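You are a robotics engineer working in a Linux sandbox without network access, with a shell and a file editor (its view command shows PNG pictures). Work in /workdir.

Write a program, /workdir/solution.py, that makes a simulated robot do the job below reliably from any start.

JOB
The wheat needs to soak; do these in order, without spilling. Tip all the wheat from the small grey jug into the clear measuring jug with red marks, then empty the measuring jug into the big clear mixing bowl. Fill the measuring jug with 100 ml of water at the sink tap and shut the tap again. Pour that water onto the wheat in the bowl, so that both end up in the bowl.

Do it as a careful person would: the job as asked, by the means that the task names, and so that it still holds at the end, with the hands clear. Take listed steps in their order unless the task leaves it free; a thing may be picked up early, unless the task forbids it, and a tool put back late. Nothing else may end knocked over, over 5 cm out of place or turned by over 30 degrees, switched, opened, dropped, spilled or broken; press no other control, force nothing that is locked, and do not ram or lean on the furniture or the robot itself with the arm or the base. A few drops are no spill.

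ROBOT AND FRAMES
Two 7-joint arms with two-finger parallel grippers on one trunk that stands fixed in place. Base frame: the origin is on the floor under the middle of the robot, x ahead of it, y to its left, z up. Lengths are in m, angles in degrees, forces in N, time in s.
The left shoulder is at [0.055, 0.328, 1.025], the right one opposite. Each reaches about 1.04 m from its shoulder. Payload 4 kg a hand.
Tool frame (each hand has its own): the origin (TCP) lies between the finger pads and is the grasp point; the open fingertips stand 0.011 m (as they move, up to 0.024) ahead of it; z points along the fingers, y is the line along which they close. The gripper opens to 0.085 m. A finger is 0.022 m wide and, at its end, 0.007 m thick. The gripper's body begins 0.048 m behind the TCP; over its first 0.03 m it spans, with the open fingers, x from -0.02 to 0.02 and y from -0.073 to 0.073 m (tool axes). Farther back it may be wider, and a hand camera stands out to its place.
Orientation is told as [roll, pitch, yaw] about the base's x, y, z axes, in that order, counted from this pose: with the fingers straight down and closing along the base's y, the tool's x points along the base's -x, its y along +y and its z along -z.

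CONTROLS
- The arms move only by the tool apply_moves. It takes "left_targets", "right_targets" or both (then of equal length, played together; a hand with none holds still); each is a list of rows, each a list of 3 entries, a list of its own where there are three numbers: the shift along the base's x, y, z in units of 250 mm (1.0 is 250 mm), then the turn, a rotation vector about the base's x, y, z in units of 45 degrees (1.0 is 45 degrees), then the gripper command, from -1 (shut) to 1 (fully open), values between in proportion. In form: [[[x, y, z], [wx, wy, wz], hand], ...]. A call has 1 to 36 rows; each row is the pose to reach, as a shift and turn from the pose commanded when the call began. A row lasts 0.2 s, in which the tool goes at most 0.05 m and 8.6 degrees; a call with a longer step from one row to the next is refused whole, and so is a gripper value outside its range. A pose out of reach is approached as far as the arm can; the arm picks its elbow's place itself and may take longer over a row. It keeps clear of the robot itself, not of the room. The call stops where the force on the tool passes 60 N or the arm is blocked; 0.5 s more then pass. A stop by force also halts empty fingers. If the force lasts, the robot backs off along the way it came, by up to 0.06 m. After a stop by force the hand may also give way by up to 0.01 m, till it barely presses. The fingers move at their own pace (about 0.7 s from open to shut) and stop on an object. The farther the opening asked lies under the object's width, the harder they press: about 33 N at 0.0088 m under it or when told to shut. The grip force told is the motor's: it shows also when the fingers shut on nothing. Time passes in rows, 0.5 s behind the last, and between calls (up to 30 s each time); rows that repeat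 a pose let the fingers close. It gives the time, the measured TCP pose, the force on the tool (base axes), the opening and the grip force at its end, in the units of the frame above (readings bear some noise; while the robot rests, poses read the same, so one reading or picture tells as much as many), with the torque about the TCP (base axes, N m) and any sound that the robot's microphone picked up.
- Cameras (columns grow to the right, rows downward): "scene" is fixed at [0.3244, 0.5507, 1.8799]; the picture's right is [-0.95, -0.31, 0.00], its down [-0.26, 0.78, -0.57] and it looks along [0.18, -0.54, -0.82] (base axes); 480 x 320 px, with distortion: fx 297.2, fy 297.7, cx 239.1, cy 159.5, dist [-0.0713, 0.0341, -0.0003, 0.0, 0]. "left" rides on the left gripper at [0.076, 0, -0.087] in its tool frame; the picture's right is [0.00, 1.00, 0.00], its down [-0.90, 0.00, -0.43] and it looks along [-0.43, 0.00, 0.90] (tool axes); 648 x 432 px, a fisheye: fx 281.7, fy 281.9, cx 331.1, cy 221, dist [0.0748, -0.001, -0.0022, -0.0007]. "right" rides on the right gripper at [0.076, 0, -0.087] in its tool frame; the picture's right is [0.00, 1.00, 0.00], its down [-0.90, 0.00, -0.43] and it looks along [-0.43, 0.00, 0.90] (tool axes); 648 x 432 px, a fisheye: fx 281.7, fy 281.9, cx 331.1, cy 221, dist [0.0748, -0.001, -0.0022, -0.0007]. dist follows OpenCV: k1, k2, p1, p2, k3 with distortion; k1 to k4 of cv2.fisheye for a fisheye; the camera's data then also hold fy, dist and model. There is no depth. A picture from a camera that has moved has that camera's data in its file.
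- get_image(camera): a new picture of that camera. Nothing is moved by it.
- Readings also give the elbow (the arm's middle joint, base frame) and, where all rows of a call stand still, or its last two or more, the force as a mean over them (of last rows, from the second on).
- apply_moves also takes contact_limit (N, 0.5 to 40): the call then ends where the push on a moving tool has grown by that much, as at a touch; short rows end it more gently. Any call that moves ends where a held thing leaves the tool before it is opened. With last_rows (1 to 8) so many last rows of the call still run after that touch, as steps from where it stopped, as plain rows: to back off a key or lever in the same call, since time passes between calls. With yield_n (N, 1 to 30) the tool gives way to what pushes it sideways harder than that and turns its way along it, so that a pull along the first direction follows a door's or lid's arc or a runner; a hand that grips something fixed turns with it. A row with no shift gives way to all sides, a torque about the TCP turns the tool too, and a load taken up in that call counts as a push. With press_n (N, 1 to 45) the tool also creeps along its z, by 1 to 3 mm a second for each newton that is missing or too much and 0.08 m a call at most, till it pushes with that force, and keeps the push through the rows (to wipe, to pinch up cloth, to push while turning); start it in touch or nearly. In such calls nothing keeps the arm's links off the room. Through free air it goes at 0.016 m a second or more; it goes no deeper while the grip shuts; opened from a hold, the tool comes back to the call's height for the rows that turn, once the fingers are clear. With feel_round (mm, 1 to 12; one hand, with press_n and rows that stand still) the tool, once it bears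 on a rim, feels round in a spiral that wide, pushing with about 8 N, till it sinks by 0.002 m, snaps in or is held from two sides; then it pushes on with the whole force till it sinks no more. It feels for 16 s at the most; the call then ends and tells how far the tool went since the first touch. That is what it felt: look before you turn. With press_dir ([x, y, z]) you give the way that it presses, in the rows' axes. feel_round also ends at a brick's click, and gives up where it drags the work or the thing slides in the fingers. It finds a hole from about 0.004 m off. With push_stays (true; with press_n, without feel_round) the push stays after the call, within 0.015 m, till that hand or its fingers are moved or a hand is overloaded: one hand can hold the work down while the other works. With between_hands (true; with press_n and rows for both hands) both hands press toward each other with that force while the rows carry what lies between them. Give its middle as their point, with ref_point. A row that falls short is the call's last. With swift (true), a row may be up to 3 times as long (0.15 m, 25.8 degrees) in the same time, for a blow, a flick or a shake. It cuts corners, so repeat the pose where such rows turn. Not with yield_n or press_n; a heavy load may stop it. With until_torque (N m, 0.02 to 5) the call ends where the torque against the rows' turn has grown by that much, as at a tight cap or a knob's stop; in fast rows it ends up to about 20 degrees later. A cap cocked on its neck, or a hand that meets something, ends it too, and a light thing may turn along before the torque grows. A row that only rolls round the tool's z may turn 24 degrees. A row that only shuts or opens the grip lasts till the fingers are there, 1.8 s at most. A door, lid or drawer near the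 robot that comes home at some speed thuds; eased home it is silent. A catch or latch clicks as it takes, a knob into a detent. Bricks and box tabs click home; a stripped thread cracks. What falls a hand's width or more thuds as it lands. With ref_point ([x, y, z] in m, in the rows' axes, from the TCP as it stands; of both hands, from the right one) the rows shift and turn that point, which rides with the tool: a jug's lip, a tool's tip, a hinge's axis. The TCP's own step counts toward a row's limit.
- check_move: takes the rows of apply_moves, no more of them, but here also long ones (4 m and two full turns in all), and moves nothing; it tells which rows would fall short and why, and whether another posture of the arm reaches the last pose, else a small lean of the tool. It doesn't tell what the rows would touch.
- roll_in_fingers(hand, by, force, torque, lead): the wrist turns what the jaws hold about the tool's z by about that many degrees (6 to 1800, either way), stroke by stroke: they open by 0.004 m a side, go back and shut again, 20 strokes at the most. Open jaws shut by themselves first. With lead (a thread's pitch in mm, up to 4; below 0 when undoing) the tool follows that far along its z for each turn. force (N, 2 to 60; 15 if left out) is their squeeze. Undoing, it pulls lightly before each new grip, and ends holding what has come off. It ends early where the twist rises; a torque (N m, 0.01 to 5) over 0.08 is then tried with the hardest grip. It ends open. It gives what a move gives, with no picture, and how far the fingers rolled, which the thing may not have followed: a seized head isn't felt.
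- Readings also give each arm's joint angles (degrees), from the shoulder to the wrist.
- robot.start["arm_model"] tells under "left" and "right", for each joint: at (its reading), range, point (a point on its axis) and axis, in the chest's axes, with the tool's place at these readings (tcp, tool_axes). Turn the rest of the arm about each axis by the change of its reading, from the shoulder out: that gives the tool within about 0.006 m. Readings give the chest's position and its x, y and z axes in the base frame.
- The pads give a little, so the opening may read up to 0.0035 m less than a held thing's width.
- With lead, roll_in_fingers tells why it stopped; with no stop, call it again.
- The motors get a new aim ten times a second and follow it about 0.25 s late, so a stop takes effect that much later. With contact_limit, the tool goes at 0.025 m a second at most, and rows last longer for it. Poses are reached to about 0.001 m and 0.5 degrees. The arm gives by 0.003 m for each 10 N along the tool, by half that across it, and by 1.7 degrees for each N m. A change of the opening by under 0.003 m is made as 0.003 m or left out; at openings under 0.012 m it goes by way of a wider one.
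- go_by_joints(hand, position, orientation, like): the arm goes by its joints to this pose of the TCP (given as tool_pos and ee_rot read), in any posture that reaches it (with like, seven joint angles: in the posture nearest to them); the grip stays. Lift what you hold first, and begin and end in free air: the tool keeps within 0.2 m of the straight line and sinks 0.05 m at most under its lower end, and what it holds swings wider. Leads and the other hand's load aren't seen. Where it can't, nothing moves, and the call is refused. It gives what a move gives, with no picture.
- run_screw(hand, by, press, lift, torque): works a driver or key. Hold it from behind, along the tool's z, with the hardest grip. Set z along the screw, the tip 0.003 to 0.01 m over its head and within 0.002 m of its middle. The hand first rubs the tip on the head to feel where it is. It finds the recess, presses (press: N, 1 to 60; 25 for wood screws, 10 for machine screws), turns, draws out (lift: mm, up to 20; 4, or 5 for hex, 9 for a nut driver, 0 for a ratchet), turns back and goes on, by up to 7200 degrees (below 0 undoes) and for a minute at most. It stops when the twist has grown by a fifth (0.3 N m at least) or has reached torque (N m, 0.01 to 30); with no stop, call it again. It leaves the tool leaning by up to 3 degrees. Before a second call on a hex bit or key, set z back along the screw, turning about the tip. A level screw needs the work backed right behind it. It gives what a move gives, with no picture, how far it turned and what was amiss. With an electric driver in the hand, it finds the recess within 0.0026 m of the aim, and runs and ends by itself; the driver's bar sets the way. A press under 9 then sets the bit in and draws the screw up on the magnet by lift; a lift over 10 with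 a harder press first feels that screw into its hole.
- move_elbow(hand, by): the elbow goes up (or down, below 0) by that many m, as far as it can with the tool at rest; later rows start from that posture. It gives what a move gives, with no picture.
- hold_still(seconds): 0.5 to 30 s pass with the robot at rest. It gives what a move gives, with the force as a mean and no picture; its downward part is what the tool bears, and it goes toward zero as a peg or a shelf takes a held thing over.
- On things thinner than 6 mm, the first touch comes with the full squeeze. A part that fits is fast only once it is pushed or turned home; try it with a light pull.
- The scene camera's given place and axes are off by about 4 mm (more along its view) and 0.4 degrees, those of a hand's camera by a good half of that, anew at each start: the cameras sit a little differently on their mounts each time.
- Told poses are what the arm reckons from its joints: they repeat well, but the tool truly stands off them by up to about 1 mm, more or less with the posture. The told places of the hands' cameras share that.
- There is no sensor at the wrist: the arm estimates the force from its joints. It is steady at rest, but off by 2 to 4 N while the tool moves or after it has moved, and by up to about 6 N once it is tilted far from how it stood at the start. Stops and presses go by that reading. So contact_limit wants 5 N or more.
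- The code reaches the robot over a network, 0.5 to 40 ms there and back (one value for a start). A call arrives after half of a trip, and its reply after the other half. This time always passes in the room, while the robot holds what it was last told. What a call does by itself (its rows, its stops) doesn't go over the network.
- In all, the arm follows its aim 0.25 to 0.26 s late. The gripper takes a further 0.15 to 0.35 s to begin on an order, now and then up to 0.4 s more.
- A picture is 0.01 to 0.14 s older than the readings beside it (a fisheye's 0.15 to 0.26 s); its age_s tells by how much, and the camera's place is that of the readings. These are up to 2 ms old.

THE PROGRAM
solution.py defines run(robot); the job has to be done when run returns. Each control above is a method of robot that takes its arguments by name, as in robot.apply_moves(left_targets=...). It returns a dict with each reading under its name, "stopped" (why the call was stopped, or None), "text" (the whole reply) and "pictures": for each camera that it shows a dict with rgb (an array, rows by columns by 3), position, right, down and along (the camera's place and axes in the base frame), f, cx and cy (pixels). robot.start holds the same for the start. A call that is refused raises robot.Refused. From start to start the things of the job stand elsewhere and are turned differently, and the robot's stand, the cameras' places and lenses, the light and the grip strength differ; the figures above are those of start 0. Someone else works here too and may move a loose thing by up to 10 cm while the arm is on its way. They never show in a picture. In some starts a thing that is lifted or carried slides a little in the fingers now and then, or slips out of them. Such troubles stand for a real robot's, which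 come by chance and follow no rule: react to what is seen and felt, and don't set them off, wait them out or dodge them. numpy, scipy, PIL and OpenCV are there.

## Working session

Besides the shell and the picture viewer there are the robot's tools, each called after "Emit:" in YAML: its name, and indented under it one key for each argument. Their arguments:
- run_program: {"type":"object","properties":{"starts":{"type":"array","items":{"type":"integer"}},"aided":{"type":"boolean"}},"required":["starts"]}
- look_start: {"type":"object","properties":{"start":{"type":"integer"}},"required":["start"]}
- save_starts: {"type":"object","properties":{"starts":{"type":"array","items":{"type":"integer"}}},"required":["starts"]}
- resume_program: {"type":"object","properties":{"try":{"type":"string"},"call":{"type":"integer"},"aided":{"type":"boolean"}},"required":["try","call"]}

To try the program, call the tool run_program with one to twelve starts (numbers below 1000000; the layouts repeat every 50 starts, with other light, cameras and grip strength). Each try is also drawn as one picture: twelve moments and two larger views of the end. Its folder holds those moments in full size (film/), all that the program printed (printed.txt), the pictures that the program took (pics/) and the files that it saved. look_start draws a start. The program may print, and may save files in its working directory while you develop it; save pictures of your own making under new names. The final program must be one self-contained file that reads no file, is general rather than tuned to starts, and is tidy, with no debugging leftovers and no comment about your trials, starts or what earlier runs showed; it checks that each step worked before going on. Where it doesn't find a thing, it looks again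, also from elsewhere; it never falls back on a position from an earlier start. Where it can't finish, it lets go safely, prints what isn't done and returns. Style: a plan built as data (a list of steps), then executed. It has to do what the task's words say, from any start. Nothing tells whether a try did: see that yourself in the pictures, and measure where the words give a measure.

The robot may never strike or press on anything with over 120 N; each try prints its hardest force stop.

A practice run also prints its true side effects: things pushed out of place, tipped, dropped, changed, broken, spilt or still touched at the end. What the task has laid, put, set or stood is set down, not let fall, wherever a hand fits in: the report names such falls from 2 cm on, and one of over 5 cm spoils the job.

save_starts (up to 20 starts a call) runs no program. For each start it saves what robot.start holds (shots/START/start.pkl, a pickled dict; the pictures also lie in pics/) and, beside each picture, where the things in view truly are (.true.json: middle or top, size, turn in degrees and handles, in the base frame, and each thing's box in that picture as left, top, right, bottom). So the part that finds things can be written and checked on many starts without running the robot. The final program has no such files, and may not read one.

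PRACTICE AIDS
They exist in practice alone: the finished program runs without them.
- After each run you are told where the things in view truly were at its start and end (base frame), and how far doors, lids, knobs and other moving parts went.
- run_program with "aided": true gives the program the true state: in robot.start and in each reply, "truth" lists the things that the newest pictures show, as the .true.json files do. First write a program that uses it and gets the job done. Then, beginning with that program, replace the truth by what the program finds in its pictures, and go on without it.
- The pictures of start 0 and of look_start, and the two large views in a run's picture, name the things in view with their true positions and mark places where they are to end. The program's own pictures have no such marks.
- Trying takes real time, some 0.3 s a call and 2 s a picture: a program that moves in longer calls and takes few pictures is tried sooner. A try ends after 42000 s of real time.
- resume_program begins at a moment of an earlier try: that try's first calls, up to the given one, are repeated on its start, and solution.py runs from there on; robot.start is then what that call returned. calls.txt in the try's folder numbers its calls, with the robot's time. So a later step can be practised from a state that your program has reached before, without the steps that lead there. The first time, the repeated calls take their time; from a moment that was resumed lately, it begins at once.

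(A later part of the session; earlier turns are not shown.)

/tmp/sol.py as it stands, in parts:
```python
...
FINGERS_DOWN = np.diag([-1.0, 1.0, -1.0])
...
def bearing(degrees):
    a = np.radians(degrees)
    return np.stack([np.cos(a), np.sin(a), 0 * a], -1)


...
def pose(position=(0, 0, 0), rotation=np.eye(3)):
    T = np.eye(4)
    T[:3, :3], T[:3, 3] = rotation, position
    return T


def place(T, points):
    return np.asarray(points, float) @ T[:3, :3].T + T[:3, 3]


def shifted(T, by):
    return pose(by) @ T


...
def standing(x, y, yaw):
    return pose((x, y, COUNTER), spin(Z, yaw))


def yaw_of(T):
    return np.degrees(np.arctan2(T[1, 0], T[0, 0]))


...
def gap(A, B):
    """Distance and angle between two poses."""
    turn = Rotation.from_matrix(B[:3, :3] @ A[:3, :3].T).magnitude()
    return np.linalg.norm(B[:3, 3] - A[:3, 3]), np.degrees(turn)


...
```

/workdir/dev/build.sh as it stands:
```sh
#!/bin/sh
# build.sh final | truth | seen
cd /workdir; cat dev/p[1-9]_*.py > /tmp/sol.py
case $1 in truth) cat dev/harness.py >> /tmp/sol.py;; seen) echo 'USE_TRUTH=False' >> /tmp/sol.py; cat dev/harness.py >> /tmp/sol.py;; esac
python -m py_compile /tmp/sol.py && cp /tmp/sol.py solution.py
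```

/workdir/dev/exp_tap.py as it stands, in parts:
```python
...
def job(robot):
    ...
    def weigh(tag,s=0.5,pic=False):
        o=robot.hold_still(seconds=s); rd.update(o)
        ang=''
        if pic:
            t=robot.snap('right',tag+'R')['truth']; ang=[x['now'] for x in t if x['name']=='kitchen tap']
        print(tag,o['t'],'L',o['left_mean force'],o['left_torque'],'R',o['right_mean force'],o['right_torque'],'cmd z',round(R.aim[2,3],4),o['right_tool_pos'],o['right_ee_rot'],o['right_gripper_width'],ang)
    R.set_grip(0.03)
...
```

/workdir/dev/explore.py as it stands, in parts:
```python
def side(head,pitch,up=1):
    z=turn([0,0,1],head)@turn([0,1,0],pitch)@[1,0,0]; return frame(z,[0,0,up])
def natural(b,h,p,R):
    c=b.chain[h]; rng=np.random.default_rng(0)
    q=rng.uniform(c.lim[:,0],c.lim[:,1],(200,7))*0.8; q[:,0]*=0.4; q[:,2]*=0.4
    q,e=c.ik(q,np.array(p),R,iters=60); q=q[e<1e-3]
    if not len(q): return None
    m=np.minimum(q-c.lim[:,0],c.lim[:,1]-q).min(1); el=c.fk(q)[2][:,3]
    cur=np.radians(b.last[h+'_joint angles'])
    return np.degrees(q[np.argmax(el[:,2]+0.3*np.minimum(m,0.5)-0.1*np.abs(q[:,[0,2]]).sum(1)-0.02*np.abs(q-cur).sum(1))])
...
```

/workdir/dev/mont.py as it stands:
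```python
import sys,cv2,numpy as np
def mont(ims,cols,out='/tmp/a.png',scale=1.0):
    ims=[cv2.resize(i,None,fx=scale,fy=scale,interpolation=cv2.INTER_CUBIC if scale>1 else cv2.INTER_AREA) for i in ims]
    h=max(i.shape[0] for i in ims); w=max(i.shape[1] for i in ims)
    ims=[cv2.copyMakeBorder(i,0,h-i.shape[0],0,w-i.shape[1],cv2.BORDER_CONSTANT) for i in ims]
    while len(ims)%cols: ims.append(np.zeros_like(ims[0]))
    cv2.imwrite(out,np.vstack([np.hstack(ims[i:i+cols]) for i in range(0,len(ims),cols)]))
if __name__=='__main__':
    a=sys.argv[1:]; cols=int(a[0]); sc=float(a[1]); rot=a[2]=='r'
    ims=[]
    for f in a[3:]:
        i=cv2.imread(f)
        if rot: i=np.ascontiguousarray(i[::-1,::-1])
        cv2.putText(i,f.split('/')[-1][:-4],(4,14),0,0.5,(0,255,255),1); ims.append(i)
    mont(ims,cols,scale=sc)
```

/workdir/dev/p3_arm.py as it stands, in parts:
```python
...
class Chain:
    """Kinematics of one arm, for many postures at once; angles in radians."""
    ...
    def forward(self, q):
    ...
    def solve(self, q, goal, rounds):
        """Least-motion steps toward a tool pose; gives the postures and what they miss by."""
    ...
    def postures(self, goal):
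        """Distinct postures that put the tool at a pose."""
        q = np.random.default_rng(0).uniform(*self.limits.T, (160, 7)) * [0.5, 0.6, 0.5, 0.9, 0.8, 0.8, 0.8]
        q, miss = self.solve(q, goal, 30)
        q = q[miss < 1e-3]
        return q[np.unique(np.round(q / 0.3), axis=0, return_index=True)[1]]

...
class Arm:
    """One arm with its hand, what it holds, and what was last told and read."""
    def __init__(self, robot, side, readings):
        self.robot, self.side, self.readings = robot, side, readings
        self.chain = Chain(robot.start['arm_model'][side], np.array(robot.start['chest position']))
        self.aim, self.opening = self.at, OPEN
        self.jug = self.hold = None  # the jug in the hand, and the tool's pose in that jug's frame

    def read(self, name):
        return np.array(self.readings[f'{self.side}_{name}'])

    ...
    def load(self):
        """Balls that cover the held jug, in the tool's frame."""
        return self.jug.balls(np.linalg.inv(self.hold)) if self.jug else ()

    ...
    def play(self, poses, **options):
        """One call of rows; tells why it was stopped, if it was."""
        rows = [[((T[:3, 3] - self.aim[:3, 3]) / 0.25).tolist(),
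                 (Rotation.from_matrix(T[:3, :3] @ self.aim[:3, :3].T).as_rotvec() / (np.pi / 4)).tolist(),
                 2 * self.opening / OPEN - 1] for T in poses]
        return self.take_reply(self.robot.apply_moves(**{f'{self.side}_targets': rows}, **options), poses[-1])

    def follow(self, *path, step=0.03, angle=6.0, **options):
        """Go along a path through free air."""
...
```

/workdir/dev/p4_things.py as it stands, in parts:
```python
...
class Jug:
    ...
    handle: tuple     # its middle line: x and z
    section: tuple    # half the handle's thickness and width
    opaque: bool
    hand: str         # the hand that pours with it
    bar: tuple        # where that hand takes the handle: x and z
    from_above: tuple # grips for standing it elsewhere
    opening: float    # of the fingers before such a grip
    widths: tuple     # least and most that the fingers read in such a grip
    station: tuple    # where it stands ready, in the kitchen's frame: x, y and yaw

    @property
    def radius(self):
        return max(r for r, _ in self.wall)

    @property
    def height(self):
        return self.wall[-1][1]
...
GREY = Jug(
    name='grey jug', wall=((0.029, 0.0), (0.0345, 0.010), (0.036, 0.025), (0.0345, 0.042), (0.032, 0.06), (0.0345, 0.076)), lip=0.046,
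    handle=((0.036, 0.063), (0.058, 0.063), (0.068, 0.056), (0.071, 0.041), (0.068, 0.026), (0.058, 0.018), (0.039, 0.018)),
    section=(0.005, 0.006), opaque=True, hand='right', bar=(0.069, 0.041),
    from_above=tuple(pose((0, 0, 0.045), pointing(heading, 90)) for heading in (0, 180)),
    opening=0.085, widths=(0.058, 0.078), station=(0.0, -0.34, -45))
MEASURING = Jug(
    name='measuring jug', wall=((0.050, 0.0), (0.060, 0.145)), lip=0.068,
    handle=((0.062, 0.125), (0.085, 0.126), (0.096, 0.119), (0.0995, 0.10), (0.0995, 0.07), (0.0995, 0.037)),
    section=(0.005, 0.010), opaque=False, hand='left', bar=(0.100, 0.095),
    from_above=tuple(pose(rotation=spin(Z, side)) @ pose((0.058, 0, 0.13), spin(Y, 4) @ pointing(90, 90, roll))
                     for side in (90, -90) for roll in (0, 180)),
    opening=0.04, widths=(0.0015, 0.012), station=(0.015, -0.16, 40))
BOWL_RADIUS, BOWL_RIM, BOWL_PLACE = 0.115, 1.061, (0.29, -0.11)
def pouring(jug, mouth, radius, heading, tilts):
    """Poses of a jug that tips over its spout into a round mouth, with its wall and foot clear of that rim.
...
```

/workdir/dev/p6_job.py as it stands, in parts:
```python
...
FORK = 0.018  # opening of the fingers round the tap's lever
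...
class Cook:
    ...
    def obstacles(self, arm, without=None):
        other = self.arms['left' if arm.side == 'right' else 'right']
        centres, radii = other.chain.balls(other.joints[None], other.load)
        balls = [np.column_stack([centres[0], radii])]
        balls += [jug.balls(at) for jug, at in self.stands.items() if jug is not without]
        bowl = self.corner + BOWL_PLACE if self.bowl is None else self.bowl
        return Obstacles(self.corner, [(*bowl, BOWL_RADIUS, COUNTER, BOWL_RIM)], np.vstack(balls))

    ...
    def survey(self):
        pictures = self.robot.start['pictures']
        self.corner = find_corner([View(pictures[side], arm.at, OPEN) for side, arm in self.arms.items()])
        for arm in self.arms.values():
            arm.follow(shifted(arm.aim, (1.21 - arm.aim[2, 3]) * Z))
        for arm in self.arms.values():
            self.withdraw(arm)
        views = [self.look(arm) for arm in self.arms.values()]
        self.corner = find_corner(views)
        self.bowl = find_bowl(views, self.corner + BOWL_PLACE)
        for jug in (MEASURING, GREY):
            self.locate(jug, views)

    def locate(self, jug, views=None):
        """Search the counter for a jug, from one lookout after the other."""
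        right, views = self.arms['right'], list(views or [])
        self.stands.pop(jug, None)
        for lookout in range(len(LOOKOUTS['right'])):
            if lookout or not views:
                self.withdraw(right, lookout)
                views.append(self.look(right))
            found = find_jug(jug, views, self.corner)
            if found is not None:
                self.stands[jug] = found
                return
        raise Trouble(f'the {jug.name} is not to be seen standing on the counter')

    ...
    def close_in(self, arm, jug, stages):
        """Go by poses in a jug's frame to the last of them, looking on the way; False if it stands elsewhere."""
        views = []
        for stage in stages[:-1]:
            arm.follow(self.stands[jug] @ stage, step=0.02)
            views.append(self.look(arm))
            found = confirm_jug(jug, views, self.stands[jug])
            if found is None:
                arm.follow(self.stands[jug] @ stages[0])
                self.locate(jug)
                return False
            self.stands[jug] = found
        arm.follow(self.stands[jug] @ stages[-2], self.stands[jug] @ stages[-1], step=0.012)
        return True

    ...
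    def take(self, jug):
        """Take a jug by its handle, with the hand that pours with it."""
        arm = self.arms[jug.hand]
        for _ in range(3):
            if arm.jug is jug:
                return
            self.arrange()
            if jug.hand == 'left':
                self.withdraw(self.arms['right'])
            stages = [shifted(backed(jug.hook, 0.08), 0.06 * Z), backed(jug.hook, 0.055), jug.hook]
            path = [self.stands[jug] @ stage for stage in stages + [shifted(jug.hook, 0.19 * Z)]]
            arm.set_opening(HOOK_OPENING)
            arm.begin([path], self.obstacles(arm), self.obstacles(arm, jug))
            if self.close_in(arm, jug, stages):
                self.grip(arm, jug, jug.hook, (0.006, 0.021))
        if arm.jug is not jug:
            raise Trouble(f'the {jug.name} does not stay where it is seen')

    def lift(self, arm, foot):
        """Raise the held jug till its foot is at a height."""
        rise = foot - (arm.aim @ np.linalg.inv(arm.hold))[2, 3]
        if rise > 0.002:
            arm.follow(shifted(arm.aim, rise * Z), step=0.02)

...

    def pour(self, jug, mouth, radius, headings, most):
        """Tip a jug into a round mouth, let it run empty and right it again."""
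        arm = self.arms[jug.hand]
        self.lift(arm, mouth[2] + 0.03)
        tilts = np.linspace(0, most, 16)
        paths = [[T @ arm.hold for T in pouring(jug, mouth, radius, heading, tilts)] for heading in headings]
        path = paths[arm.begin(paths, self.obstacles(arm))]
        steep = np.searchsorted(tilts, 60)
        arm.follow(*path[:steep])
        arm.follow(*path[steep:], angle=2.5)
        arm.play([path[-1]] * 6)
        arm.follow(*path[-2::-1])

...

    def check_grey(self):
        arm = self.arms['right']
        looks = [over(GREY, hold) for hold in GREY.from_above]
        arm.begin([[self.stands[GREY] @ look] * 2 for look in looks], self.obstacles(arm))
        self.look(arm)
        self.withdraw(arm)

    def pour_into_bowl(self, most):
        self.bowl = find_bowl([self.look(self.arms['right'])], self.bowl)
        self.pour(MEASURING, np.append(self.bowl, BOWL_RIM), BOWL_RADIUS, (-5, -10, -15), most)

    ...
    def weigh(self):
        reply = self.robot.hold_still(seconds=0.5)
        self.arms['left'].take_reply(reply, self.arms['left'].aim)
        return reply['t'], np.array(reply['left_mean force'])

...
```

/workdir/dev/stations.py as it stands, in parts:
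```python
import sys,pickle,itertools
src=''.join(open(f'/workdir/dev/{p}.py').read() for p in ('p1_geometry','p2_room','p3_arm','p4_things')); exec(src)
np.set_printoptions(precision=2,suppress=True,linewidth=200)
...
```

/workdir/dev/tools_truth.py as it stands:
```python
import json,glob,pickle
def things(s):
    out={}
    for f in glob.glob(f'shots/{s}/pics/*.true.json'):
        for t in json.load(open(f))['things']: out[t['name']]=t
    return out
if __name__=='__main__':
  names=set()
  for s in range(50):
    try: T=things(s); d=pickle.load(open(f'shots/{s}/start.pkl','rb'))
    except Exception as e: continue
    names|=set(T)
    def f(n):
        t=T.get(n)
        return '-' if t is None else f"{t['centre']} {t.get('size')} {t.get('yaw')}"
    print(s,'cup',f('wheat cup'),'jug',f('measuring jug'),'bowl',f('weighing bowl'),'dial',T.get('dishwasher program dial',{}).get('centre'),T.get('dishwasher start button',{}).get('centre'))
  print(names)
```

Emit:
run_program:
  starts: [2,11]
  aided: true

```text
start 2: the program ran to its end; ended at 111 s after 60 calls; force stops 0; side effects: wheat cup is still touched; picture: runs/012_start2/film.png
truly, at the start (base frame, m): wheat cup middle [0.524, -0.361, 0.941], turned -22.0 degrees; measuring jug middle [0.488, -0.171, 0.975], turned 65.0 degrees; weighing bowl middle [0.76, -0.2, 0.996], turned -90.0 degrees; dishwasher program dial middle [0.373, -0.25, 0.777], turned to 0.0 degrees (shut 0.0, open 240.0); tare button middle [0.664, -0.245, 0.926], slid to -0.0 (shut 0.0, open 0.003); kettle switch middle [0.704, -0.361, 0.941], turned to 0.0 degrees (shut 0.0, open 14.0); dishwasher start button middle [0.382, -0.5, 0.771], slid to -0.0 (shut 0.0, open 0.002); dishwasher power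 button middle [0.382, -0.15, 0.771], slid to -0.0 (shut 0.0, open 0.002); kettle lid middle [0.779, -0.442, 1.118], turned to -0.0 degrees (shut 0.0, open 82.0); kettle middle [0.752, -0.448, 1.017], turned -165.0 degrees
truly, at the end (base frame, m): wheat cup middle [0.482, -0.443, 1.116], turned -45.0 degrees; measuring jug middle [0.497, -0.241, 0.976], turned 35.0 degrees; weighing bowl middle [0.76, -0.2, 0.996], turned -90.0 degrees; tare button middle [0.664, -0.245, 0.926], slid to -0.0 (shut 0.0, open 0.003); kitchen scale middle [0.749, -0.202, 0.917], turned -82.0 degrees; kettle switch middle [0.704, -0.361, 0.941], turned to 0.0 degrees (shut 0.0, open 14.0); kettle lid middle [0.779, -0.442, 1.118], turned to -0.0 degrees (shut 0.0, open 82.0); kettle middle [0.752, -0.448, 1.017], turned -165.0 degrees; kettle base middle [0.782, -0.44, 0.914], turned -165.0 degrees; sponge middle [0.875, -0.02, 0.919]; vinegar bottle middle [0.925, -0.335, 1.045], turned -100.0 degrees; toaster lever middle [0.583, -0.847, 0.966], slid to -0.0 (shut 0.0, open 0.07); washer lid middle [0.597, -0.774, 0.837], turned to -0.0 degrees (shut 0.0, open 95.0); toaster middle [0.611, -0.835, 0.933], turned -68.0 degrees; hanging cup middle [0.935, -0.2, 1.243], turned -90.0 degrees; spatula middle [0.911, -0.235, 1.219], turned -89.0 degrees
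truly, parts that move: dishwasher program dial turns from 0 (shut) to 240 (open) degrees: 0 at the start, 0 to 0 on the way, 0 at the end; tare button slides from 0 (shut) to 3 (open) mm: -0 at the start, -0 to -0 on the way, -0 at the end; kettle switch turns from 0 (shut) to 14 (open) degrees: 0 at the start, 0 to 0 on the way, 0 at the end; dishwasher start button slides from 0 (shut) to 2 (open) mm: -0 at the start, -0 to -0 on the way, -0 at the end; dishwasher power button slides from 0 (shut) to 2 (open) mm: -0 at the start, -0 to -0 on the way, -0 at the end; kettle lid turns from 0 (shut) to 82 (open) degrees: -0 at the start, -0 to -0 on the way, -0 at the end; right lower cupboard flap turns from 0 (shut) to 85 (open) degrees: 0 at the start, 0 to 0 on the way, 0 at the end; washer lid turns from 0 (shut) to 95 (open) degrees: -0 at the start, -0 to -0 on the way, -0 at the end

start 11: the program ran to its end; ended at 122 s after 62 calls; force stops 0; side effects: wheat cup is still touched; picture: runs/012_start11/film.png
truly, at the start (base frame, m): wheat cup middle [0.56, -0.437, 0.941], turned -79.0 degrees; measuring jug middle [0.547, -0.166, 0.975], turned -58.0 degrees; weighing bowl middle [0.86, -0.2, 0.996], turned -90.0 degrees; blue door handle middle [0.312, -1.004, 1.04], turned to -0.0 degrees (shut 0.0, open 40.0); dishwasher start button middle [0.482, -0.5, 0.771], slid to -0.0 (shut 0.0, open 0.002)
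truly, at the end (base frame, m): wheat cup middle [0.583, -0.444, 1.114], turned -36.0 degrees; measuring jug middle [0.597, -0.242, 0.976], turned 43.0 degrees; weighing bowl middle [0.86, -0.2, 0.996], turned -90.0 degrees; tare button middle [0.764, -0.245, 0.926], slid to -0.0 (shut 0.0, open 0.003); kitchen scale middle [0.849, -0.202, 0.917], turned -82.0 degrees; kettle switch middle [0.804, -0.361, 0.941], turned to 0.0 degrees (shut 0.0, open 14.0); kettle lid middle [0.879, -0.442, 1.118], turned to -0.0 degrees (shut 0.0, open 82.0); kettle middle [0.852, -0.448, 1.017], turned -165.0 degrees; dishwasher program dial middle [0.473, -0.25, 0.777], turned to 0.0 degrees (shut 0.0, open 240.0); kettle base middle [0.882, -0.44, 0.914], turned -165.0 degrees; sponge middle [0.975, -0.02, 0.919]; toaster lever middle [0.683, -0.847, 0.966], slid to -0.0 (shut 0.0, open 0.07); vinegar bottle middle [1.025, -0.335, 1.045], turned -100.0 degrees; washer lid middle [0.697, -0.774, 0.837], turned to -0.0 degrees (shut 0.0, open 95.0); toaster middle [0.711, -0.835, 0.933], turned -68.0 degrees; hanging cup middle [1.035, -0.2, 1.243], turned -90.0 degrees
truly, parts that move: blue door handle turns from 0 (shut) to 40 (open) degrees: -0 at the start, -0 to -0 on the way, -0 at the end; dishwasher start button slides from 0 (shut) to 2 (open) mm: -0 at the start, -0 to -0 on the way, -0 at the end; kettle lid turns from 0 (shut) to 82 (open) degrees: -0 at the start, -0 to -0 on the way, -0 at the end; kettle switch turns from 0 (shut) to 14 (open) degrees: 0 at the start, 0 to 0 on the way, 0 at the end; tare button slides from 0 (shut) to 3 (open) mm: -0 at the start, -0 to -0 on the way, -0 at the end; dishwasher program dial turns from 0 (shut) to 240 (open) degrees: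 0 at the start, 0 to 0 on the way, 0 at the end; washer lid turns from 0 (shut) to 95 (open) degrees: -0 at the start, -0 to -0 on the way, -0 at the end; toaster lever slides from 0 (shut) to 70 (open) mm: -0 at the start, -0 to -0 on the way, -0 at the end
```

```bash
cd /workdir; grep . runs/012_start2/printed.txt | cut -c1-220; grep . runs/012_start11/printed.txt | tail -n 12 | cut -c1-200
```

```text
   begin left n=5 t=12.4 q=[25, 8, -29, 63, 17, 88, -30] w=0.0851 F=[0.3, -0.3, -0.2]
   begin right n=7 t=19.8 q=[2, -8, 18, 78, -12, 90, 34] w=0.0851 F=[0.4, 2.2, 0.0]
done: find the sink, the bowl and the jugs
   begin right n=10 t=23.6 q=[4, 11, 6, 84, -1, 85, -20] w=0.0851 F=[0.2, 1.2, -0.2]
   confirm grey jug 0.0 0.0
   confirm grey jug 0.0 0.0
   grip right n=16 t=31.6 q=[1, 24, 7, 94, -3, 61, -16] w=0.0715 F=[0.8, 1.7, -0.6]
  [20 t=39.3] stopped in row 9 (right hand): the force on the tool changed by as much as was asked; the commanded pose now lies on the row's line, as far along as the tool got
   set_down right n=21 t=41.2 q=[-4, 21, 13, 100, -5, 60, -26] w=0.0851 F=[-0.8, -0.1, -0.2]
   confirm grey jug 0.0001 0.0
   begin right n=26 t=52.5 q=[9, 11, -8, 71, 4, 95, 49] w=0.0396 F=[-1.5, -0.6, -0.5]
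   confirm measuring jug 0.0 0.0
   confirm measuring jug 0.0 0.0
   grip right n=32 t=60.4 q=[17, 13, -12, 95, 6, 70, 34] w=0.0048 F=[-0.4, -0.3, 0.2]
  [36 t=68.2] stopped in row 9 (right hand): the force on the tool changed by as much as was asked; the commanded pose now lies on the row's line, as far along as the tool got
   set_down right n=37 t=70.3 q=[15, 14, -7, 93, 6, 72, 16] w=0.04 F=[0.0, 3.1, 0.3]
   confirm measuring jug 0.005 4.0
done: stand the jugs ready
   begin right n=40 t=75.2 q=[-3, -10, 6, 79, -3, 86, 8] w=0.04 F=[-0.9, 2.3, -0.1]
   begin left n=43 t=85.1 q=[32, 21, -8, 118, 25, -32, -14] w=0.0279 F=[3.9, 1.6, -0.2]
   confirm measuring jug 0.0 0.0
   confirm measuring jug 0.0 0.0
   grip left n=49 t=92.8 q=[37, 38, -6, 109, 18, -39, -8] w=0.0099 F=[2.4, 0.1, 2.6]
   begin right n=52 t=100.6 q=[72, -83, 82, 104, 19, 53, 67] w=0.0279 F=[0.5, 4.9, 0.9]
   confirm grey jug 0.0 0.0
   confirm grey jug 0.0 0.0
   grip right n=58 t=107.9 q=[80, -89, 91, 110, 27, 38, 68] w=0.0165 F=[2.6, 5.2, 4.6]
   lift right n=60 t=110.8 q=[80, -73, 75, 102, 16, 47, 57] w=0.0165 F=[1.6, 4.0, -1.0]
   begin right n=60 t=110.8 q=[80, -73, 75, 102, 16, 47, 57] w=0.0165 F=[1.6, 4.0, -1.0]
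Traceback (most recent call last):
  File "solution.py", line 858, in run
    try: _run(SPY)
         ~~~~^^^^^
  File "solution.py", line 793, in run
    step.action(cook, *step.arguments)
    ~~~~~~~~~~~^^^^^^^^^^^^^^^^^^^^^^^
  File "solution.py", line 646, in tip_wheat
    self.pour(GREY, mouth, MEASURING.radius, (80, 85, 90), 150)
    ~~~~~~~~~^^^^^^^^^^^^^^^^^^^^^^^^^^^^^^^^^^^^^^^^^^^^^^^^^^
  File "solution.py", line 850, in pour
    arm=self.arms[jug.hand]; self.look(arm); _pour(self,jug,*a); self.look(arm); print('   poured w',arm.read('gripper_width'),arm.read('joint angles'))
                                             ~~~~~^^^^^^^^^^^^^
  File "solution.py", line 636, in pour
    path = paths[arm.begin(paths, self.obstacles(arm))]
                 ~~~~~~~~~^^^^^^^^^^^^^^^^^^^^^^^^^^^^
  File "solution.py", line 842, in g
    try: return f(self,*a,**k)
                ~^^^^^^^^^^^^^
  File "solution.py", line 341, in begin
    raise Trouble(f'the {self.side} arm has no clear way')
<run_path>.Trouble: the right arm has no clear way
  File "solution.py", line 850, in pour
    arm=self.arms[jug.hand]; self.look(arm); _pour(self,jug,*a); self.look(arm); print('   poured w',arm.read('gripper_width'),arm.read('joint angles'))
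                                             ~~~~~^^^^^^^^^^^^^
  File "solution.py", line 636, in pour
    path = paths[arm.begin(paths, self.obstacles(arm))]
                 ~~~~~~~~~^^^^^^^^^^^^^^^^^^^^^^^^^^^^
  File "solution.py", line 842, in g
    try: return f(self,*a,**k)
                ~^^^^^^^^^^^^^
  File "solution.py", line 341, in begin
    raise Trouble(f'the {self.side} arm has no clear way')
<run_path>.Trouble: the right arm has no clear way
```

```bash
cd /workdir; python - <<'E'
s=open('dev/p3_arm.py').read()
s=s.replace('''        """Distinct postures that put the tool at a pose."""
        q = np.random.default_rng(0).uniform(*self.limits.T, (160, 7)) * [0.5, 0.6, 0.5, 0.9, 0.8, 0.8, 0.8]
        q, miss = self.solve(q, goal, 30)
        q = q[miss < 1e-3]
''','''        """Distinct postures, with the elbow up, that put the tool at a pose."""
        q = np.random.default_rng(0).uniform(*self.limits.T, (160, 7)) * [0.35, 0.2, 0.25, 0.9, 0.8, 0.8, 0.8] + 0.4 * np.eye(7)[1]
        q, miss = self.solve(q, goal, 30)
        q = q[(miss < 1e-3) & (np.abs(q[:, 0]) < 1.7) & (q[:, 1] > -0.5) & (np.abs(q[:, 2]) < 1.3)]
''')
open('dev/p3_arm.py','w').write(s)
s=open('dev/p4_things.py').read()
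s=s.replace('''    station: tuple    # where''','''    headings: tuple   # of that hand while it pours
    station: tuple    # where''')
s=s.replace("widths=(0.058, 0.078),","widths=(0.058, 0.078), headings=(85, 80, 90),").replace("widths=(0.0015, 0.012),","widths=(0.0015, 0.012), headings=(-10, -5, -15),")
open('dev/p4_things.py','w').write(s)
s=open('dev/p6_job.py').read()
s=s.replace('''            path = [self.stands[jug] @ stage for stage in stages + [shifted(jug.hook, 0.19 * Z)]]
''','''            path = [self.stands[jug] @ stage for stage in stages + [shifted(jug.hook, 0.19 * Z)]] + self.pours(jug, 140)[0]
''')
a=s.index('    def pour(self'); b=s.index('    def check_grey')
s=s[:a]+'''    def mouth(self, jug):
        """Middle and radius of the rim that a jug is emptied into."""
        if jug is MEASURING:
            return np.append(self.bowl, BOWL_RIM), BOWL_RADIUS
        left = self.arms['left']
        return place(left.aim @ np.linalg.inv(left.hold), MEASURING.height * Z), MEASURING.radius

    def pours(self, jug, most):
        """The hand's paths for tipping a jug by so many degrees."""
        return [[T @ jug.hook for T in pouring(jug, *self.mouth(jug), heading, np.linspace(0, most, 16))] for heading in jug.headings]

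    def pour(self, jug, most):
        """Tip a jug, let it run empty and right it again."""
        arm, paths = self.arms[jug.hand], self.pours(jug, most)
        self.lift(arm, self.mouth(jug)[0][2] + 0.03)
        path = paths[arm.begin(paths, self.obstacles(arm))]
        steep = round(60 / most * len(path))
        arm.follow(*path[:steep])
        arm.follow(*path[steep:], angle=2.5)
        arm.play([path[-1]] * 6)
        arm.follow(*path[-2::-1])

    def tip_wheat(self):
        self.pour(GREY, 150)

'''+s[b:]
s=s.replace("self.pour(MEASURING, np.append(self.bowl, BOWL_RIM), BOWL_RADIUS, (-5, -10, -15), most)","self.pour(MEASURING, most)")
open('dev/p6_job.py','w').write(s)
E
cat > dev/fake.py <<'E'
"""kinematics-only stand-in robot, for testing the planning offline"""
import sys,pickle,io,contextlib,glob,time
sys.path.insert(0,'/workdir/dev')
from tools_truth import things
src=''.join(open(f).read() for f in sorted(glob.glob('/workdir/dev/p[1-9]_*.py')))
G={'__name__':'__main__'}; exec(compile(src,'sol','exec'),G); globals().update({k:v for k,v in G.items() if not k.startswith('__')})
class Fake:
    Refused=RuntimeError
    def __init__(s,n,nudge=None):
        s.start=pickle.load(open(f'/workdir/shots/{n}/start.pkl','rb')); s.T=things(n); s.t=0
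        s.C={k:Chain(s.start['arm_model'][k],np.array(s.start['chest position'])) for k in ('left','right')}
        s.q={k:np.radians(s.start[k+'_joint angles']) for k in s.C}; s.aim={k:s.fk(k) for k in s.C}; s.w={k:0.085 for k in s.C}
        s.P={}
        for j,(nm,o) in {GREY:('wheat cup',0.0155),MEASURING:('measuring jug',0.0185)}.items():
            t=s.T[nm]; c=np.array(t['centre'])-o*bearing(t['yaw']); s.P[j]=standing(c[0],c[1],t['yaw'])
        s.bowl=np.array(s.T['weighing bowl']['centre'][:2]); s.held={}; s.water=0; s.flow=0; s.swung=0
    def fk(s,k): return s.C[k].forward(s.q[k][None])[0][0]
    def reply(s):
        o=dict(stopped=None,t=s.t,text='')
        for k in s.C:
            T=s.fk(k); o[k+'_tool_pos']=T[:3,3]; o[k+'_ee_rot']=Rotation.from_matrix(T[:3,:3]@FINGERS_DOWN).as_euler('xyz',True)
            o[k+'_joint angles']=np.degrees(s.q[k]); o[k+'_gripper_width']=s.w[k]; o[k+'_mean force']=o[k+'_ft_force']=[0,0,-s.water*0.00981]
            if k in s.held: s.P[s.held[k][0]]=T@s.held[k][1]
        return o
    def apply_moves(s,**kw):
        k='left' if 'left_targets' in kw else 'right'; A=s.aim[k]; prev=A; assert 1<=len(kw[k+'_targets'])<=36
        for p,w,g in kw[k+'_targets']:
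            T=pose(A[:3,3]+np.array(p)*0.25,Rotation.from_rotvec(np.array(w)*np.pi/4).as_matrix()@A[:3,:3]); d,a=gap(prev,T); assert d<=0.05 and a<=8.6,(d,a); prev=T
            s.q[k]=s.C[k].solve(s.q[k][None],T,6)[0][0]; s.t+=0.2; s.water+=0.2*s.flow
            if k=='right' and abs(s.w[k]-FORK)<1e-4:
                if T[2,3]>1.062: s.flow=7
                if T[2,3]<1.05: s.flow=0
        s.aim[k]=T; s.t+=0.5; s.water+=0.5*s.flow
        if g>-0.99: s.w[k]=(g+1)/2*0.085; s.held.pop(k,None)
        elif k not in s.held:
            j=min(s.P,key=lambda j:np.linalg.norm(s.P[j][:2,3]-T[:2,3])); s.held[k]=(j,np.linalg.inv(T)@s.P[j]); s.w[k]=0.071 if s.w[k]>0.08 else 0.01
        return s.reply()
    def go_by_joints(s,hand,position,orientation,like):
        s.swung+=np.abs(np.radians(like)-s.q[hand]).max(); s.q[hand]=np.radians(like); s.aim[hand]=s.fk(hand); s.t+=2.8; return s.reply()
    def hold_still(s,seconds): s.t+=seconds+0.5; s.water+=(seconds+0.5)*s.flow; return s.reply()
    def get_image(s,camera): return dict(pictures={camera:None})
def trial(n,verbose=False,prepare=None):
    f=Fake(n)
    if prepare: prepare(f)
    G['View']=lambda *a,**k:None
    G['find_corner']=lambda v:f.bowl-BOWL_PLACE; G['find_bowl']=lambda v,near:f.bowl; G['find_jug']=lambda j,v,c:f.P[j]; G['confirm_jug']=lambda j,v,near:standing(*f.P[j][:2,3],yaw_of(f.P[j]))
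    G.update(globals().get('EXTRA',{}))
    log=[]; old=Arm.begin
    def begin(self,*a,**k):
        r=old(self,*a,**k); log.append(f'{self.side[0]} {sys._getframe(1).f_code.co_name} {r} {np.degrees(self.joints).round().astype(int).tolist()}'); return r
    Arm.begin=begin; out=io.StringIO(); t0=time.time()
    try:
        with contextlib.redirect_stdout(out): G['run'](f)
        res='ok' if 'not done' not in out.getvalue().lower() and 'again' not in out.getvalue() else out.getvalue()
    except Exception as e: res=f'FAIL {e!r} after {out.getvalue().splitlines()[-1:]} {log[-1:]}'
    Arm.begin=old
    print(n,res,'t',round(f.t),'swing',round(f.swung,1),'water',round(f.water),'cpu',round(time.time()-t0),flush=True)
    if verbose: print('\n'.join(log))
if __name__=='__main__':
    a=sys.argv[1:]; v='-v' in a
    for n in a:
        if n!='-v': trial(int(n),v)
E
OMP_NUM_THREADS=1 python dev/fake.py -v 2 11
```

```text
2 ok t 307 swing 29.1 water 103 cpu 5
l withdraw 1 [26, 8, -27, 63, 17, 89, -30]
r withdraw 0 [0, -10, 8, 79, -2, 86, 7]
r shift 0 [0, 11, 0, 83, 0, 85, -21]
r shift 1 [8, 11, -8, 72, 4, 95, 49]
r withdraw 0 [-5, -10, 4, 79, -3, 86, 9]
l take 0 [39, 20, -2, 120, 15, -32, -9]
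r take 0 [-65, 37, 0, 102, 117, -89, -38]
r pour 0 [-24, 43, 0, 71, 114, -99, -62]
r put_back 0 [-56, 26, -1, 101, 111, -87, -52]
r check_grey 0 [-11, 8, -2, 87, 0, 85, -36]
r withdraw 1 [-5, -9, -4, 79, 7, 87, -18]
l pour 1 [65, 39, 53, 77, 17, 10, -49]
l draw_water 1 [-11, 14, 13, 126, 60, -48, -38]
r draw_water 1 [34, 46, -6, 102, -18, -60, -77]
r withdraw 1 [6, -9, 4, 79, 10, 87, -21]
l pour 1 [63, 38, 48, 77, 32, 11, -62]
l put_back 0 [42, 21, -1, 99, 32, -13, -29]
l withdraw 1 [45, 6, -4, 64, 12, 88, -27]
r withdraw 1 [6, -9, 4, 79, 10, 87, -21]
11 ok t 306 swing 29.0 water 103 cpu 5
l withdraw 1 [39, 17, 3, 49, 6, 89, -16]
r withdraw 1 [-2, 4, -3, 66, 9, 86, -20]
r shift 2 [29, 24, 5, 52, -2, 100, -84]
r shift 0 [-3, 24, 1, 65, -1, 91, -75]
r withdraw 1 [-2, 4, -3, 66, 9, 86, -20]
l take 0 [8, 33, -36, 104, 11, -22, 11]
r take 0 [-55, 41, -1, 92, 110, -84, -46]
r pour 0 [-22, 58, -6, 40, 115, -100, -79]
r put_back 0 [-46, 34, 0, 88, 106, -82, -59]
r check_grey 0 [-7, 22, 0, 68, 0, 90, -38]
r withdraw 1 [-2, 4, -3, 66, 9, 86, -20]
l pour 2 [35, 48, 25, 48, -13, 15, -5]
l draw_water 2 [-8, 21, 5, 115, 42, -34, -31]
r draw_water 1 [29, 53, -3, 83, -13, -47, -79]
r withdraw 1 [-2, 4, -3, 66, 9, 86, -20]
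l pour 0 [36, 46, 20, 52, 25, 16, -41]
l put_back 0 [16, 34, -31, 82, 27, -3, -9]
l withdraw 1 [39, 17, 3, 49, 6, 89, -16]
r withdraw 1 [-2, 4, -3, 66, 9, 86, -20]
```

```bash
cd /workdir; export OMP_NUM_THREADS=1; (python dev/fake.py $(seq 0 24) > /tmp/f1.txt &  python dev/fake.py $(seq 25 49) > /tmp/f2.txt; wait); cat /tmp/f1.txt /tmp/f2.txt | grep -v ' ok ' | cut -c1-260; cat /tmp/f1.txt /tmp/f2.txt | grep -c ' ok '; dev/build.sh truth
```

```text
1 FAIL Trouble('the right arm has no clear way') after ['done: find the sink, the bowl and the jugs'] ['r withdraw 1 [-3, -15, -12, 82, 9, 90, -27]'] t 16 swing 4.5 water 0 cpu 2
6 FAIL Trouble('the right arm has no clear way') after ['done: find the sink, the bowl and the jugs'] ['r withdraw 2 [10, 4, 9, 66, -8, 86, 17]'] t 19 swing 4.9 water 0 cpu 1
7 FAIL Trouble('the right arm has no clear way') after ['done: find the sink, the bowl and the jugs'] ['r withdraw 1 [4, -8, -7, 78, 12, 89, -29]'] t 16 swing 4.4 water 0 cpu 1
18 FAIL Trouble('the right arm has no clear way') after ['done: find the sink, the bowl and the jugs'] ['r withdraw 0 [3, 4, -9, 66, 5, 85, -11]'] t 22 swing 5.2 water 0 cpu 1
19 FAIL Trouble('the right arm has no clear way') after ['done: find the sink, the bowl and the jugs'] ['r shift 0 [1, 15, 1, 78, 0, 87, 69]'] t 49 swing 6.4 water 0 cpu 2
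22 FAIL Trouble('the right arm has no clear way') after ['done: find the sink, the bowl and the jugs'] ['r shift 2 [-3, 9, -5, 86, 1, 85, -29]'] t 45 swing 5.1 water 0 cpu 2
29 FAIL Trouble('the right arm has no clear way') after ['done: find the sink, the bowl and the jugs'] ['r withdraw 0 [1, -10, 8, 79, -2, 86, 7]'] t 22 swing 5.4 water 0 cpu 1
30 FAIL Trouble('the right arm has no clear way') after ['done: find the sink, the bowl and the jugs'] ['r withdraw 2 [10, 4, 9, 66, -8, 86, 17]'] t 19 swing 5.0 water 0 cpu 1
33 FAIL Trouble('the right arm has no clear way') after ['done: find the sink, the bowl and the jugs'] ['r withdraw 2 [13, -9, 7, 79, -5, 86, 13]'] t 19 swing 4.9 water 0 cpu 1
37 FAIL Trouble('the right arm has no clear way') after ['done: find the sink, the bowl and the jugs'] ['r shift 1 [32, 26, 18, 50, -9, 101, 107]'] t 47 swing 6.5 water 0 cpu 1
38 FAIL Trouble('the right arm has no clear way') after ['done: find the sink, the bowl and the jugs'] ['r withdraw 1 [-6, -9, -5, 78, 7, 87, -18]'] t 19 swing 4.8 water 0 cpu 1
40 FAIL Trouble('the right arm has no clear way') after ['done: find the sink, the bowl and the jugs'] ['r withdraw 1 [-3, -15, -12, 82, 9, 90, -27]'] t 16 swing 4.6 water 0 cpu 1
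42 FAIL Trouble('the right arm has no clear way') after ['done: find the sink, the bowl and the jugs'] ['r withdraw 1 [-6, -9, -5, 78, 7, 87, -18]'] t 19 swing 4.8 water 0 cpu 1
44 FAIL Trouble('the right arm has no clear way') after ['done: find the sink, the bowl and the jugs'] ['r withdraw 1 [-6, -9, -5, 78, 7, 87, -18]'] t 19 swing 4.8 water 0 cpu 2
45 FAIL Trouble('the right arm has no clear way') after ['done: find the sink, the bowl and the jugs'] ['r withdraw 0 [1, -9, -11, 78, 3, 86, -11]'] t 22 swing 4.9 water 0 cpu 1
48 FAIL Trouble('the right arm has no clear way') after ['done: find the sink, the bowl and the jugs'] ['r withdraw 2 [0, -16, 7, 83, -9, 90, 25]'] t 16 swing 4.4 water 0 cpu 2
49 FAIL Trouble('the right arm has no clear way') after ['done: find the sink, the bowl and the jugs'] ['r withdraw 0 [-7, 3, 1, 67, -3, 85, 7]'] t 22 swing 5.1 water 0 cpu 1
33
```

Emit:
run_program:
  starts: [2,11]
  aided: true

```text
start 2: the program ran to its end; ended at 314 s after 154 calls; force stops 0; side effects: none; picture: runs/013_start2/film.png
truly, at the start (base frame, m): wheat cup middle [0.524, -0.361, 0.941], turned -22.0 degrees; measuring jug middle [0.488, -0.171, 0.975], turned 65.0 degrees; weighing bowl middle [0.76, -0.2, 0.996], turned -90.0 degrees; dishwasher program dial middle [0.373, -0.25, 0.777], turned to 0.0 degrees (shut 0.0, open 240.0); tare button middle [0.664, -0.245, 0.926], slid to -0.0 (shut 0.0, open 0.003); kettle switch middle [0.704, -0.361, 0.941], turned to 0.0 degrees (shut 0.0, open 14.0); dishwasher start button middle [0.382, -0.5, 0.771], slid to -0.0 (shut 0.0, open 0.002); dishwasher power button middle [0.382, -0.15, 0.771], slid to -0.0 (shut 0.0, open 0.002); kettle lid middle [0.779, -0.442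, 1.118], turned to -0.0 degrees (shut 0.0, open 82.0); kettle middle [0.752, -0.448, 1.017], turned -165.0 degrees
truly, at the end (base frame, m): wheat cup middle [0.481, -0.444, 0.941], turned -46.0 degrees; measuring jug middle [0.502, -0.239, 0.975], turned 40.0 degrees; weighing bowl middle [0.76, -0.2, 0.996], turned -90.0 degrees; kettle lid middle [0.779, -0.442, 1.118], turned to -0.0 degrees (shut 0.0, open 82.0); kettle switch middle [0.704, -0.361, 0.941], turned to 0.0 degrees (shut 0.0, open 14.0); tare button middle [0.664, -0.245, 0.926], slid to -0.0 (shut 0.0, open 0.003)
truly, parts that move: dishwasher program dial turns from 0 (shut) to 240 (open) degrees: 0 at the start, 0 to 0 on the way, 0 at the end; tare button slides from 0 (shut) to 3 (open) mm: -0 at the start, -0 to -0 on the way, -0 at the end; kettle switch turns from 0 (shut) to 14 (open) degrees: 0 at the start, 0 to 0 on the way, 0 at the end; dishwasher start button slides from 0 (shut) to 2 (open) mm: -0 at the start, -0 to -0 on the way, -0 at the end; dishwasher power button slides from 0 (shut) to 2 (open) mm: -0 at the start, -0 to -0 on the way, -0 at the end; kettle lid turns from 0 (shut) to 82 (open) degrees: -0 at the start, -0 to -0 on the way, -0 at the end; right lower cupboard flap turns from 0 (shut) to 85 (open) degrees: 0 at the start, 0 to 0 on the way, 0 at the end; washer lid turns from 0 (shut) to 95 (open) degrees: -0 at the start, -0 to -0 on the way, -0 at the end

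start 11: the program ran to its end; ended at 325 s after 162 calls; force stops 0; side effects: none; picture: runs/013_start11/film.png
truly, at the start (base frame, m): wheat cup middle [0.56, -0.437, 0.941], turned -79.0 degrees; measuring jug middle [0.547, -0.166, 0.975], turned -58.0 degrees; weighing bowl middle [0.86, -0.2, 0.996], turned -90.0 degrees; blue door handle middle [0.312, -1.004, 1.04], turned to -0.0 degrees (shut 0.0, open 40.0); dishwasher start button middle [0.482, -0.5, 0.771], slid to -0.0 (shut 0.0, open 0.002)
truly, at the end (base frame, m): wheat cup middle [0.581, -0.444, 0.941], turned -52.0 degrees; measuring jug middle [0.6, -0.24, 0.975], turned 39.0 degrees; weighing bowl middle [0.86, -0.2, 0.996], turned -90.0 degrees; kettle lid middle [0.879, -0.442, 1.118], turned to -0.0 degrees (shut 0.0, open 82.0); postcard middle [0.735, -0.185, 1.6], turned -90.0 degrees; kettle switch middle [0.804, -0.361, 0.941], turned to 0.0 degrees (shut 0.0, open 14.0); tare button middle [0.764, -0.245, 0.926], slid to -0.0 (shut 0.0, open 0.003)
truly, parts that move: blue door handle turns from 0 (shut) to 40 (open) degrees: -0 at the start, -0 to -0 on the way, -0 at the end; dishwasher start button slides from 0 (shut) to 2 (open) mm: -0 at the start, -0 to -0 on the way, -0 at the end; kettle lid turns from 0 (shut) to 82 (open) degrees: -0 at the start, -0 to -0 on the way, -0 at the end; kettle switch turns from 0 (shut) to 14 (open) degrees: 0 at the start, 0 to 0 on the way, 0 at the end; tare button slides from 0 (shut) to 3 (open) mm: -0 at the start, -0 to -0 on the way, -0 at the end; dishwasher program dial turns from 0 (shut) to 240 (open) degrees: 0 at the start, 0 to 0 on the way, 0 at the end; washer lid turns from 0 (shut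) to 95 (open) degrees: -0 at the start, -0 to -0 on the way, -0 at the end; toaster lever slides from 0 (shut) to 70 (open) mm: -0 at the start, -0 to -0 on the way, -0 at the end
```

```bash
cd /workdir
for s in 2 11; do grep . runs/013_start$s/printed.txt | sed -n '/done: stand/,$p' | grep -v 'confirm.* 0.0 0.0' | cut -c1-170 | sed 's/stopped in row \(.\).*/stop row \1/'; done
cat > dev/data.py <<'E'
import sys,glob,pickle,numpy as np,cv2
sys.path.insert(0,'/workdir/dev')
from mont import mont
def views(run):
    d=glob.glob(f'/workdir/runs/{run}')[0]; V,F=pickle.load(open(d+'/views.pkl','rb'))
    for v in V: v['pic']['rgb']=cv2.imdecode(v['png'],1); v['run']=d.split('/')[-1]
    return V,F
if __name__=='__main__':
    V,F=views(sys.argv[1])
    if len(sys.argv)==2:
        print(' '.join(f"{i}:{[w for w in v['who'] if w not in('look','<listcomp>','g','__init__')][0]}" for i,v in enumerate(V)))
    else:
        ims=[]
        for i in sys.argv[4:]:
            im=V[int(i)]['pic']['rgb'][:,:,::-1].copy(); cv2.putText(im,i,(4,22),0,0.8,(0,255,255),2); ims.append(im)
        mont(ims,int(sys.argv[2]),scale=float(sys.argv[3]))
E
python dev/data.py 013_start2
```

```text
done: stand the jugs ready
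   begin right n=41 t=75.5 q=[-3, -10, 5, 80, -3, 86, 8] w=0.04 F=[0.8, 2.3, 0.9]
   begin left n=44 t=85.5 q=[32, 22, -8, 118, 25, -32, -14] w=0.0279 F=[2.5, 0.6, 1.6]
   grip left n=50 t=93.0 q=[36, 38, -6, 109, 18, -39, -8] w=0.0099 F=[1.4, -0.7, 3.3]
   begin right n=55 t=107.3 q=[-65, 36, 1, 103, 116, -89, -38] w=0.0279 F=[2.1, 4.6, 1.5]
   grip right n=61 t=114.5 q=[-57, 45, -3, 109, 108, -77, -27] w=0.0165 F=[3.0, 4.4, 4.1]
   lift right n=63 t=117.5 q=[-57, 26, -2, 101, 111, -87, -52] w=0.0165 F=[1.8, 7.1, -1.0]
   begin right n=64 t=120.1 q=[-26, 45, -7, 67, 119, -99, -64] w=0.0165 F=[0.9, 3.0, -1.7]
   poured w 0.0165 [ -24.5   44.7   -5.4   66.4  118.3 -100.2  -63.7]
done: tip the wheat into the measuring jug
   begin right n=71 t=143.3 q=[-55, 26, 1, 101, 110, -88, -52] w=0.0165 F=[2.3, 4.8, 1.2]
   set_down right n=74 t=151.1 q=[-55, 45, 0, 108, 107, -79, -27] w=0.0284 F=[1.9, 6.0, 2.1]
   confirm grey jug 0.0029 1.0
done: put the grey jug down
   begin right n=80 t=165.9 q=[-13, 8, -4, 87, 0, 85, -37] w=0.0284 F=[1.1, -1.1, -0.5]
   begin right n=82 t=167.7 q=[-6, -9, -5, 79, 7, 87, -18] w=0.0284 F=[2.1, 0.8, -2.1]
done: see that the grey jug is empty
   lift left n=85 t=171.0 q=[22, 23, -27, 94, 34, -7, -22] w=0.0097 F=[1.3, -1.5, -3.7]
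   begin left n=87 t=176.5 q=[65, 39, 53, 77, 15, 10, -48] w=0.0097 F=[1.5, 0.5, -4.0]
   poured w 0.0097 [ 65.1  39.1  52.9  77.   16.8  10.  -49.5]
done: empty the measuring jug into the bowl
   begin left n=96 t=203.6 q=[-12, 14, 12, 126, 60, -48, -38] w=0.0097 F=[0.2, -1.3, -1.6]
   begin right n=102 t=220.3 q=[32, 46, -8, 102, -18, -60, -75] w=0.0284 F=[2.3, 6.8, 1.4]
gauge 89.47785706195492 9.853890587835544 1 [ 4.5 11.2  1.   9.2  9.2  6.1  9.2 11.2 12.2 11.2]
after 1.0488 0.5096839959225172
   begin right n=131 t=260.1 q=[7, -10, 4, 79, 10, 87, -21] w=0.0304 F=[2.2, 0.8, 1.0]
done: draw the water and shut the tap
   lift left n=136 t=267.9 q=[-15, 5, 8, 116, 80, -39, -63] w=0.0097 F=[1.7, 0.4, -5.2]
   begin left n=138 t=273.4 q=[63, 38, 48, 77, 31, 11, -62] w=0.0097 F=[1.1, 1.1, -4.9]
   poured w 0.0097 [ 63.3  37.9  48.4  76.7  31.6  11.5 -62.2]
done: pour the water onto the wheat
   begin left n=146 t=294.3 q=[43, 21, 0, 99, 30, -13, -28] w=0.0097 F=[1.6, -0.7, -1.7]
   set_down left n=149 t=302.2 q=[50, 37, 11, 111, 16, -42, -18] w=0.0275 F=[3.1, -1.6, 0.0]
   confirm measuring jug 0.003 0.0
done: put the measuring jug down
   begin left n=153 t=312.8 q=[45, 6, -4, 64, 12, 88, -27] w=0.0275 F=[3.6, 0.2, -0.8]
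   begin right n=154 t=313.6 q=[7, -9, 4, 79, 10, 87, -21] w=0.0304 F=[1.2, 2.0, -0.1]
done: take the hands away
done: stand the jugs ready
   begin right n=41 t=82.3 q=[-3, 4, -5, 66, 9, 86, -20] w=0.0852 F=[0.4, -1.2, -1.2]
   begin left n=44 t=92.0 q=[25, 28, -15, 107, 11, -26, -1] w=0.0284 F=[-4.3, -1.8, -0.6]
   grip left n=50 t=99.5 q=[30, 44, -12, 96, 9, -31, 2] w=0.0104 F=[-6.5, -1.8, 1.6]
   begin right n=54 t=113.3 q=[-55, 42, 0, 91, 110, -85, -46] w=0.0284 F=[2.3, -0.5, -2.2]
   grip right n=60 t=120.6 q=[-48, 50, -3, 95, 103, -74, -37] w=0.0168 F=[2.0, -3.2, 0.4]
   lift right n=62 t=123.5 q=[-47, 33, -2, 87, 107, -81, -60] w=0.0168 F=[0.2, -1.9, -4.8]
   begin right n=63 t=126.6 q=[-22, 58, -6, 40, 114, -100, -78] w=0.0168 F=[0.8, -1.0, -3.0]
   poured w 0.0164 [ -21.6   57.5   -3.9   39.9  113.3 -101.   -78.4]
done: tip the wheat into the measuring jug
   begin right n=70 t=151.0 q=[-46, 34, 1, 88, 106, -82, -60] w=0.0164 F=[0.4, -1.3, -3.2]
   set_down right n=73 t=159.6 q=[-46, 50, 0, 95, 102, -76, -37] w=0.0276 F=[1.0, -0.3, -0.8]
   confirm grey jug 0.0023 7.0
done: put the grey jug down
   begin right n=79 t=174.5 q=[-7, 23, 0, 67, 0, 90, -45] w=0.0276 F=[0.7, -2.1, 0.9]
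   begin right n=81 t=176.6 q=[-4, 4, -5, 66, 9, 86, -20] w=0.0276 F=[1.6, -2.0, -0.6]
done: see that the grey jug is empty
   lift left n=84 t=179.8 q=[26, 30, -19, 82, 11, -2, -1] w=0.0096 F=[-3.4, -1.0, -2.3]
   begin left n=85 t=182.6 q=[27, 47, 4, 48, 29, 16, -34] w=0.0096 F=[-3.8, -2.0, -2.3]
   poured w 0.0096 [ 27.4  47.1   5.2  47.9  27.7  15.7 -33. ]
done: empty the measuring jug into the bowl
   begin left n=94 t=207.0 q=[-10, 21, 3, 114, 42, -34, -30] w=0.0096 F=[-4.4, -2.1, -1.2]
   begin right n=100 t=223.2 q=[28, 53, -6, 83, -13, -48, -77] w=0.0308 F=[1.7, -2.3, -2.0]
gauge 90.49825471843828 7.5217001822506475 2 [ 1.3  3.1  1.9  3.1  1.7  5.1 -0.  -3.1  3.7  5.1  5.1  6.1  5.1  8.2  7.1  6.1  7.4  9.2  7.1]
after 1.0492 1.019367991845057
   begin right n=139 t=272.9 q=[1, 4, 1, 66, 8, 86, -19] w=0.0296 F=[2.2, -1.7, -1.0]
done: draw the water and shut the tap
   lift left n=144 t=280.7 q=[-17, 13, -6, 105, 66, -22, -56] w=0.01 F=[-3.3, -1.5, -2.4]
   begin left n=146 t=285.3 q=[36, 46, 20, 52, 24, 16, -41] w=0.01 F=[-4.2, -1.3, -1.1]
   poured w 0.0096 [ 35.9  45.9  19.8  51.4  23.7  16.2 -39.7]
done: pour the water onto the wheat
   begin left n=154 t=306.6 q=[16, 34, -31, 82, 26, -3, -8] w=0.0096 F=[-3.9, -1.2, -1.5]
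   set_down left n=157 t=314.4 q=[24, 46, -17, 94, 20, -29, -3] w=0.028 F=[-4.7, -1.3, 0.3]
   confirm measuring jug 0.0018 1.0
done: put the measuring jug down
   begin left n=161 t=324.6 q=[38, 17, -1, 50, 8, 89, -17] w=0.028 F=[-2.5, -0.6, -0.6]
   begin right n=162 t=325.4 q=[1, 4, 1, 66, 9, 86, -19] w=0.0296 F=[0.8, -2.5, -0.6]
done: take the hands away
0:run 1:run 2:run 3:run 4:shift 5:shift 6:arrange 7:shift 8:shift 9:arrange 10:take 11:take 12:take 13:take 14:tip_wheat 15:tip_wheat 16:run 17:run 18:run 19:pour_into_bowl 20:pour_into_bowl 21:pour_into_bowl 22:run 23:run 24:pour_into_bowl 25:pour_into_bowl 26:pour_into_bowl 27:run
```

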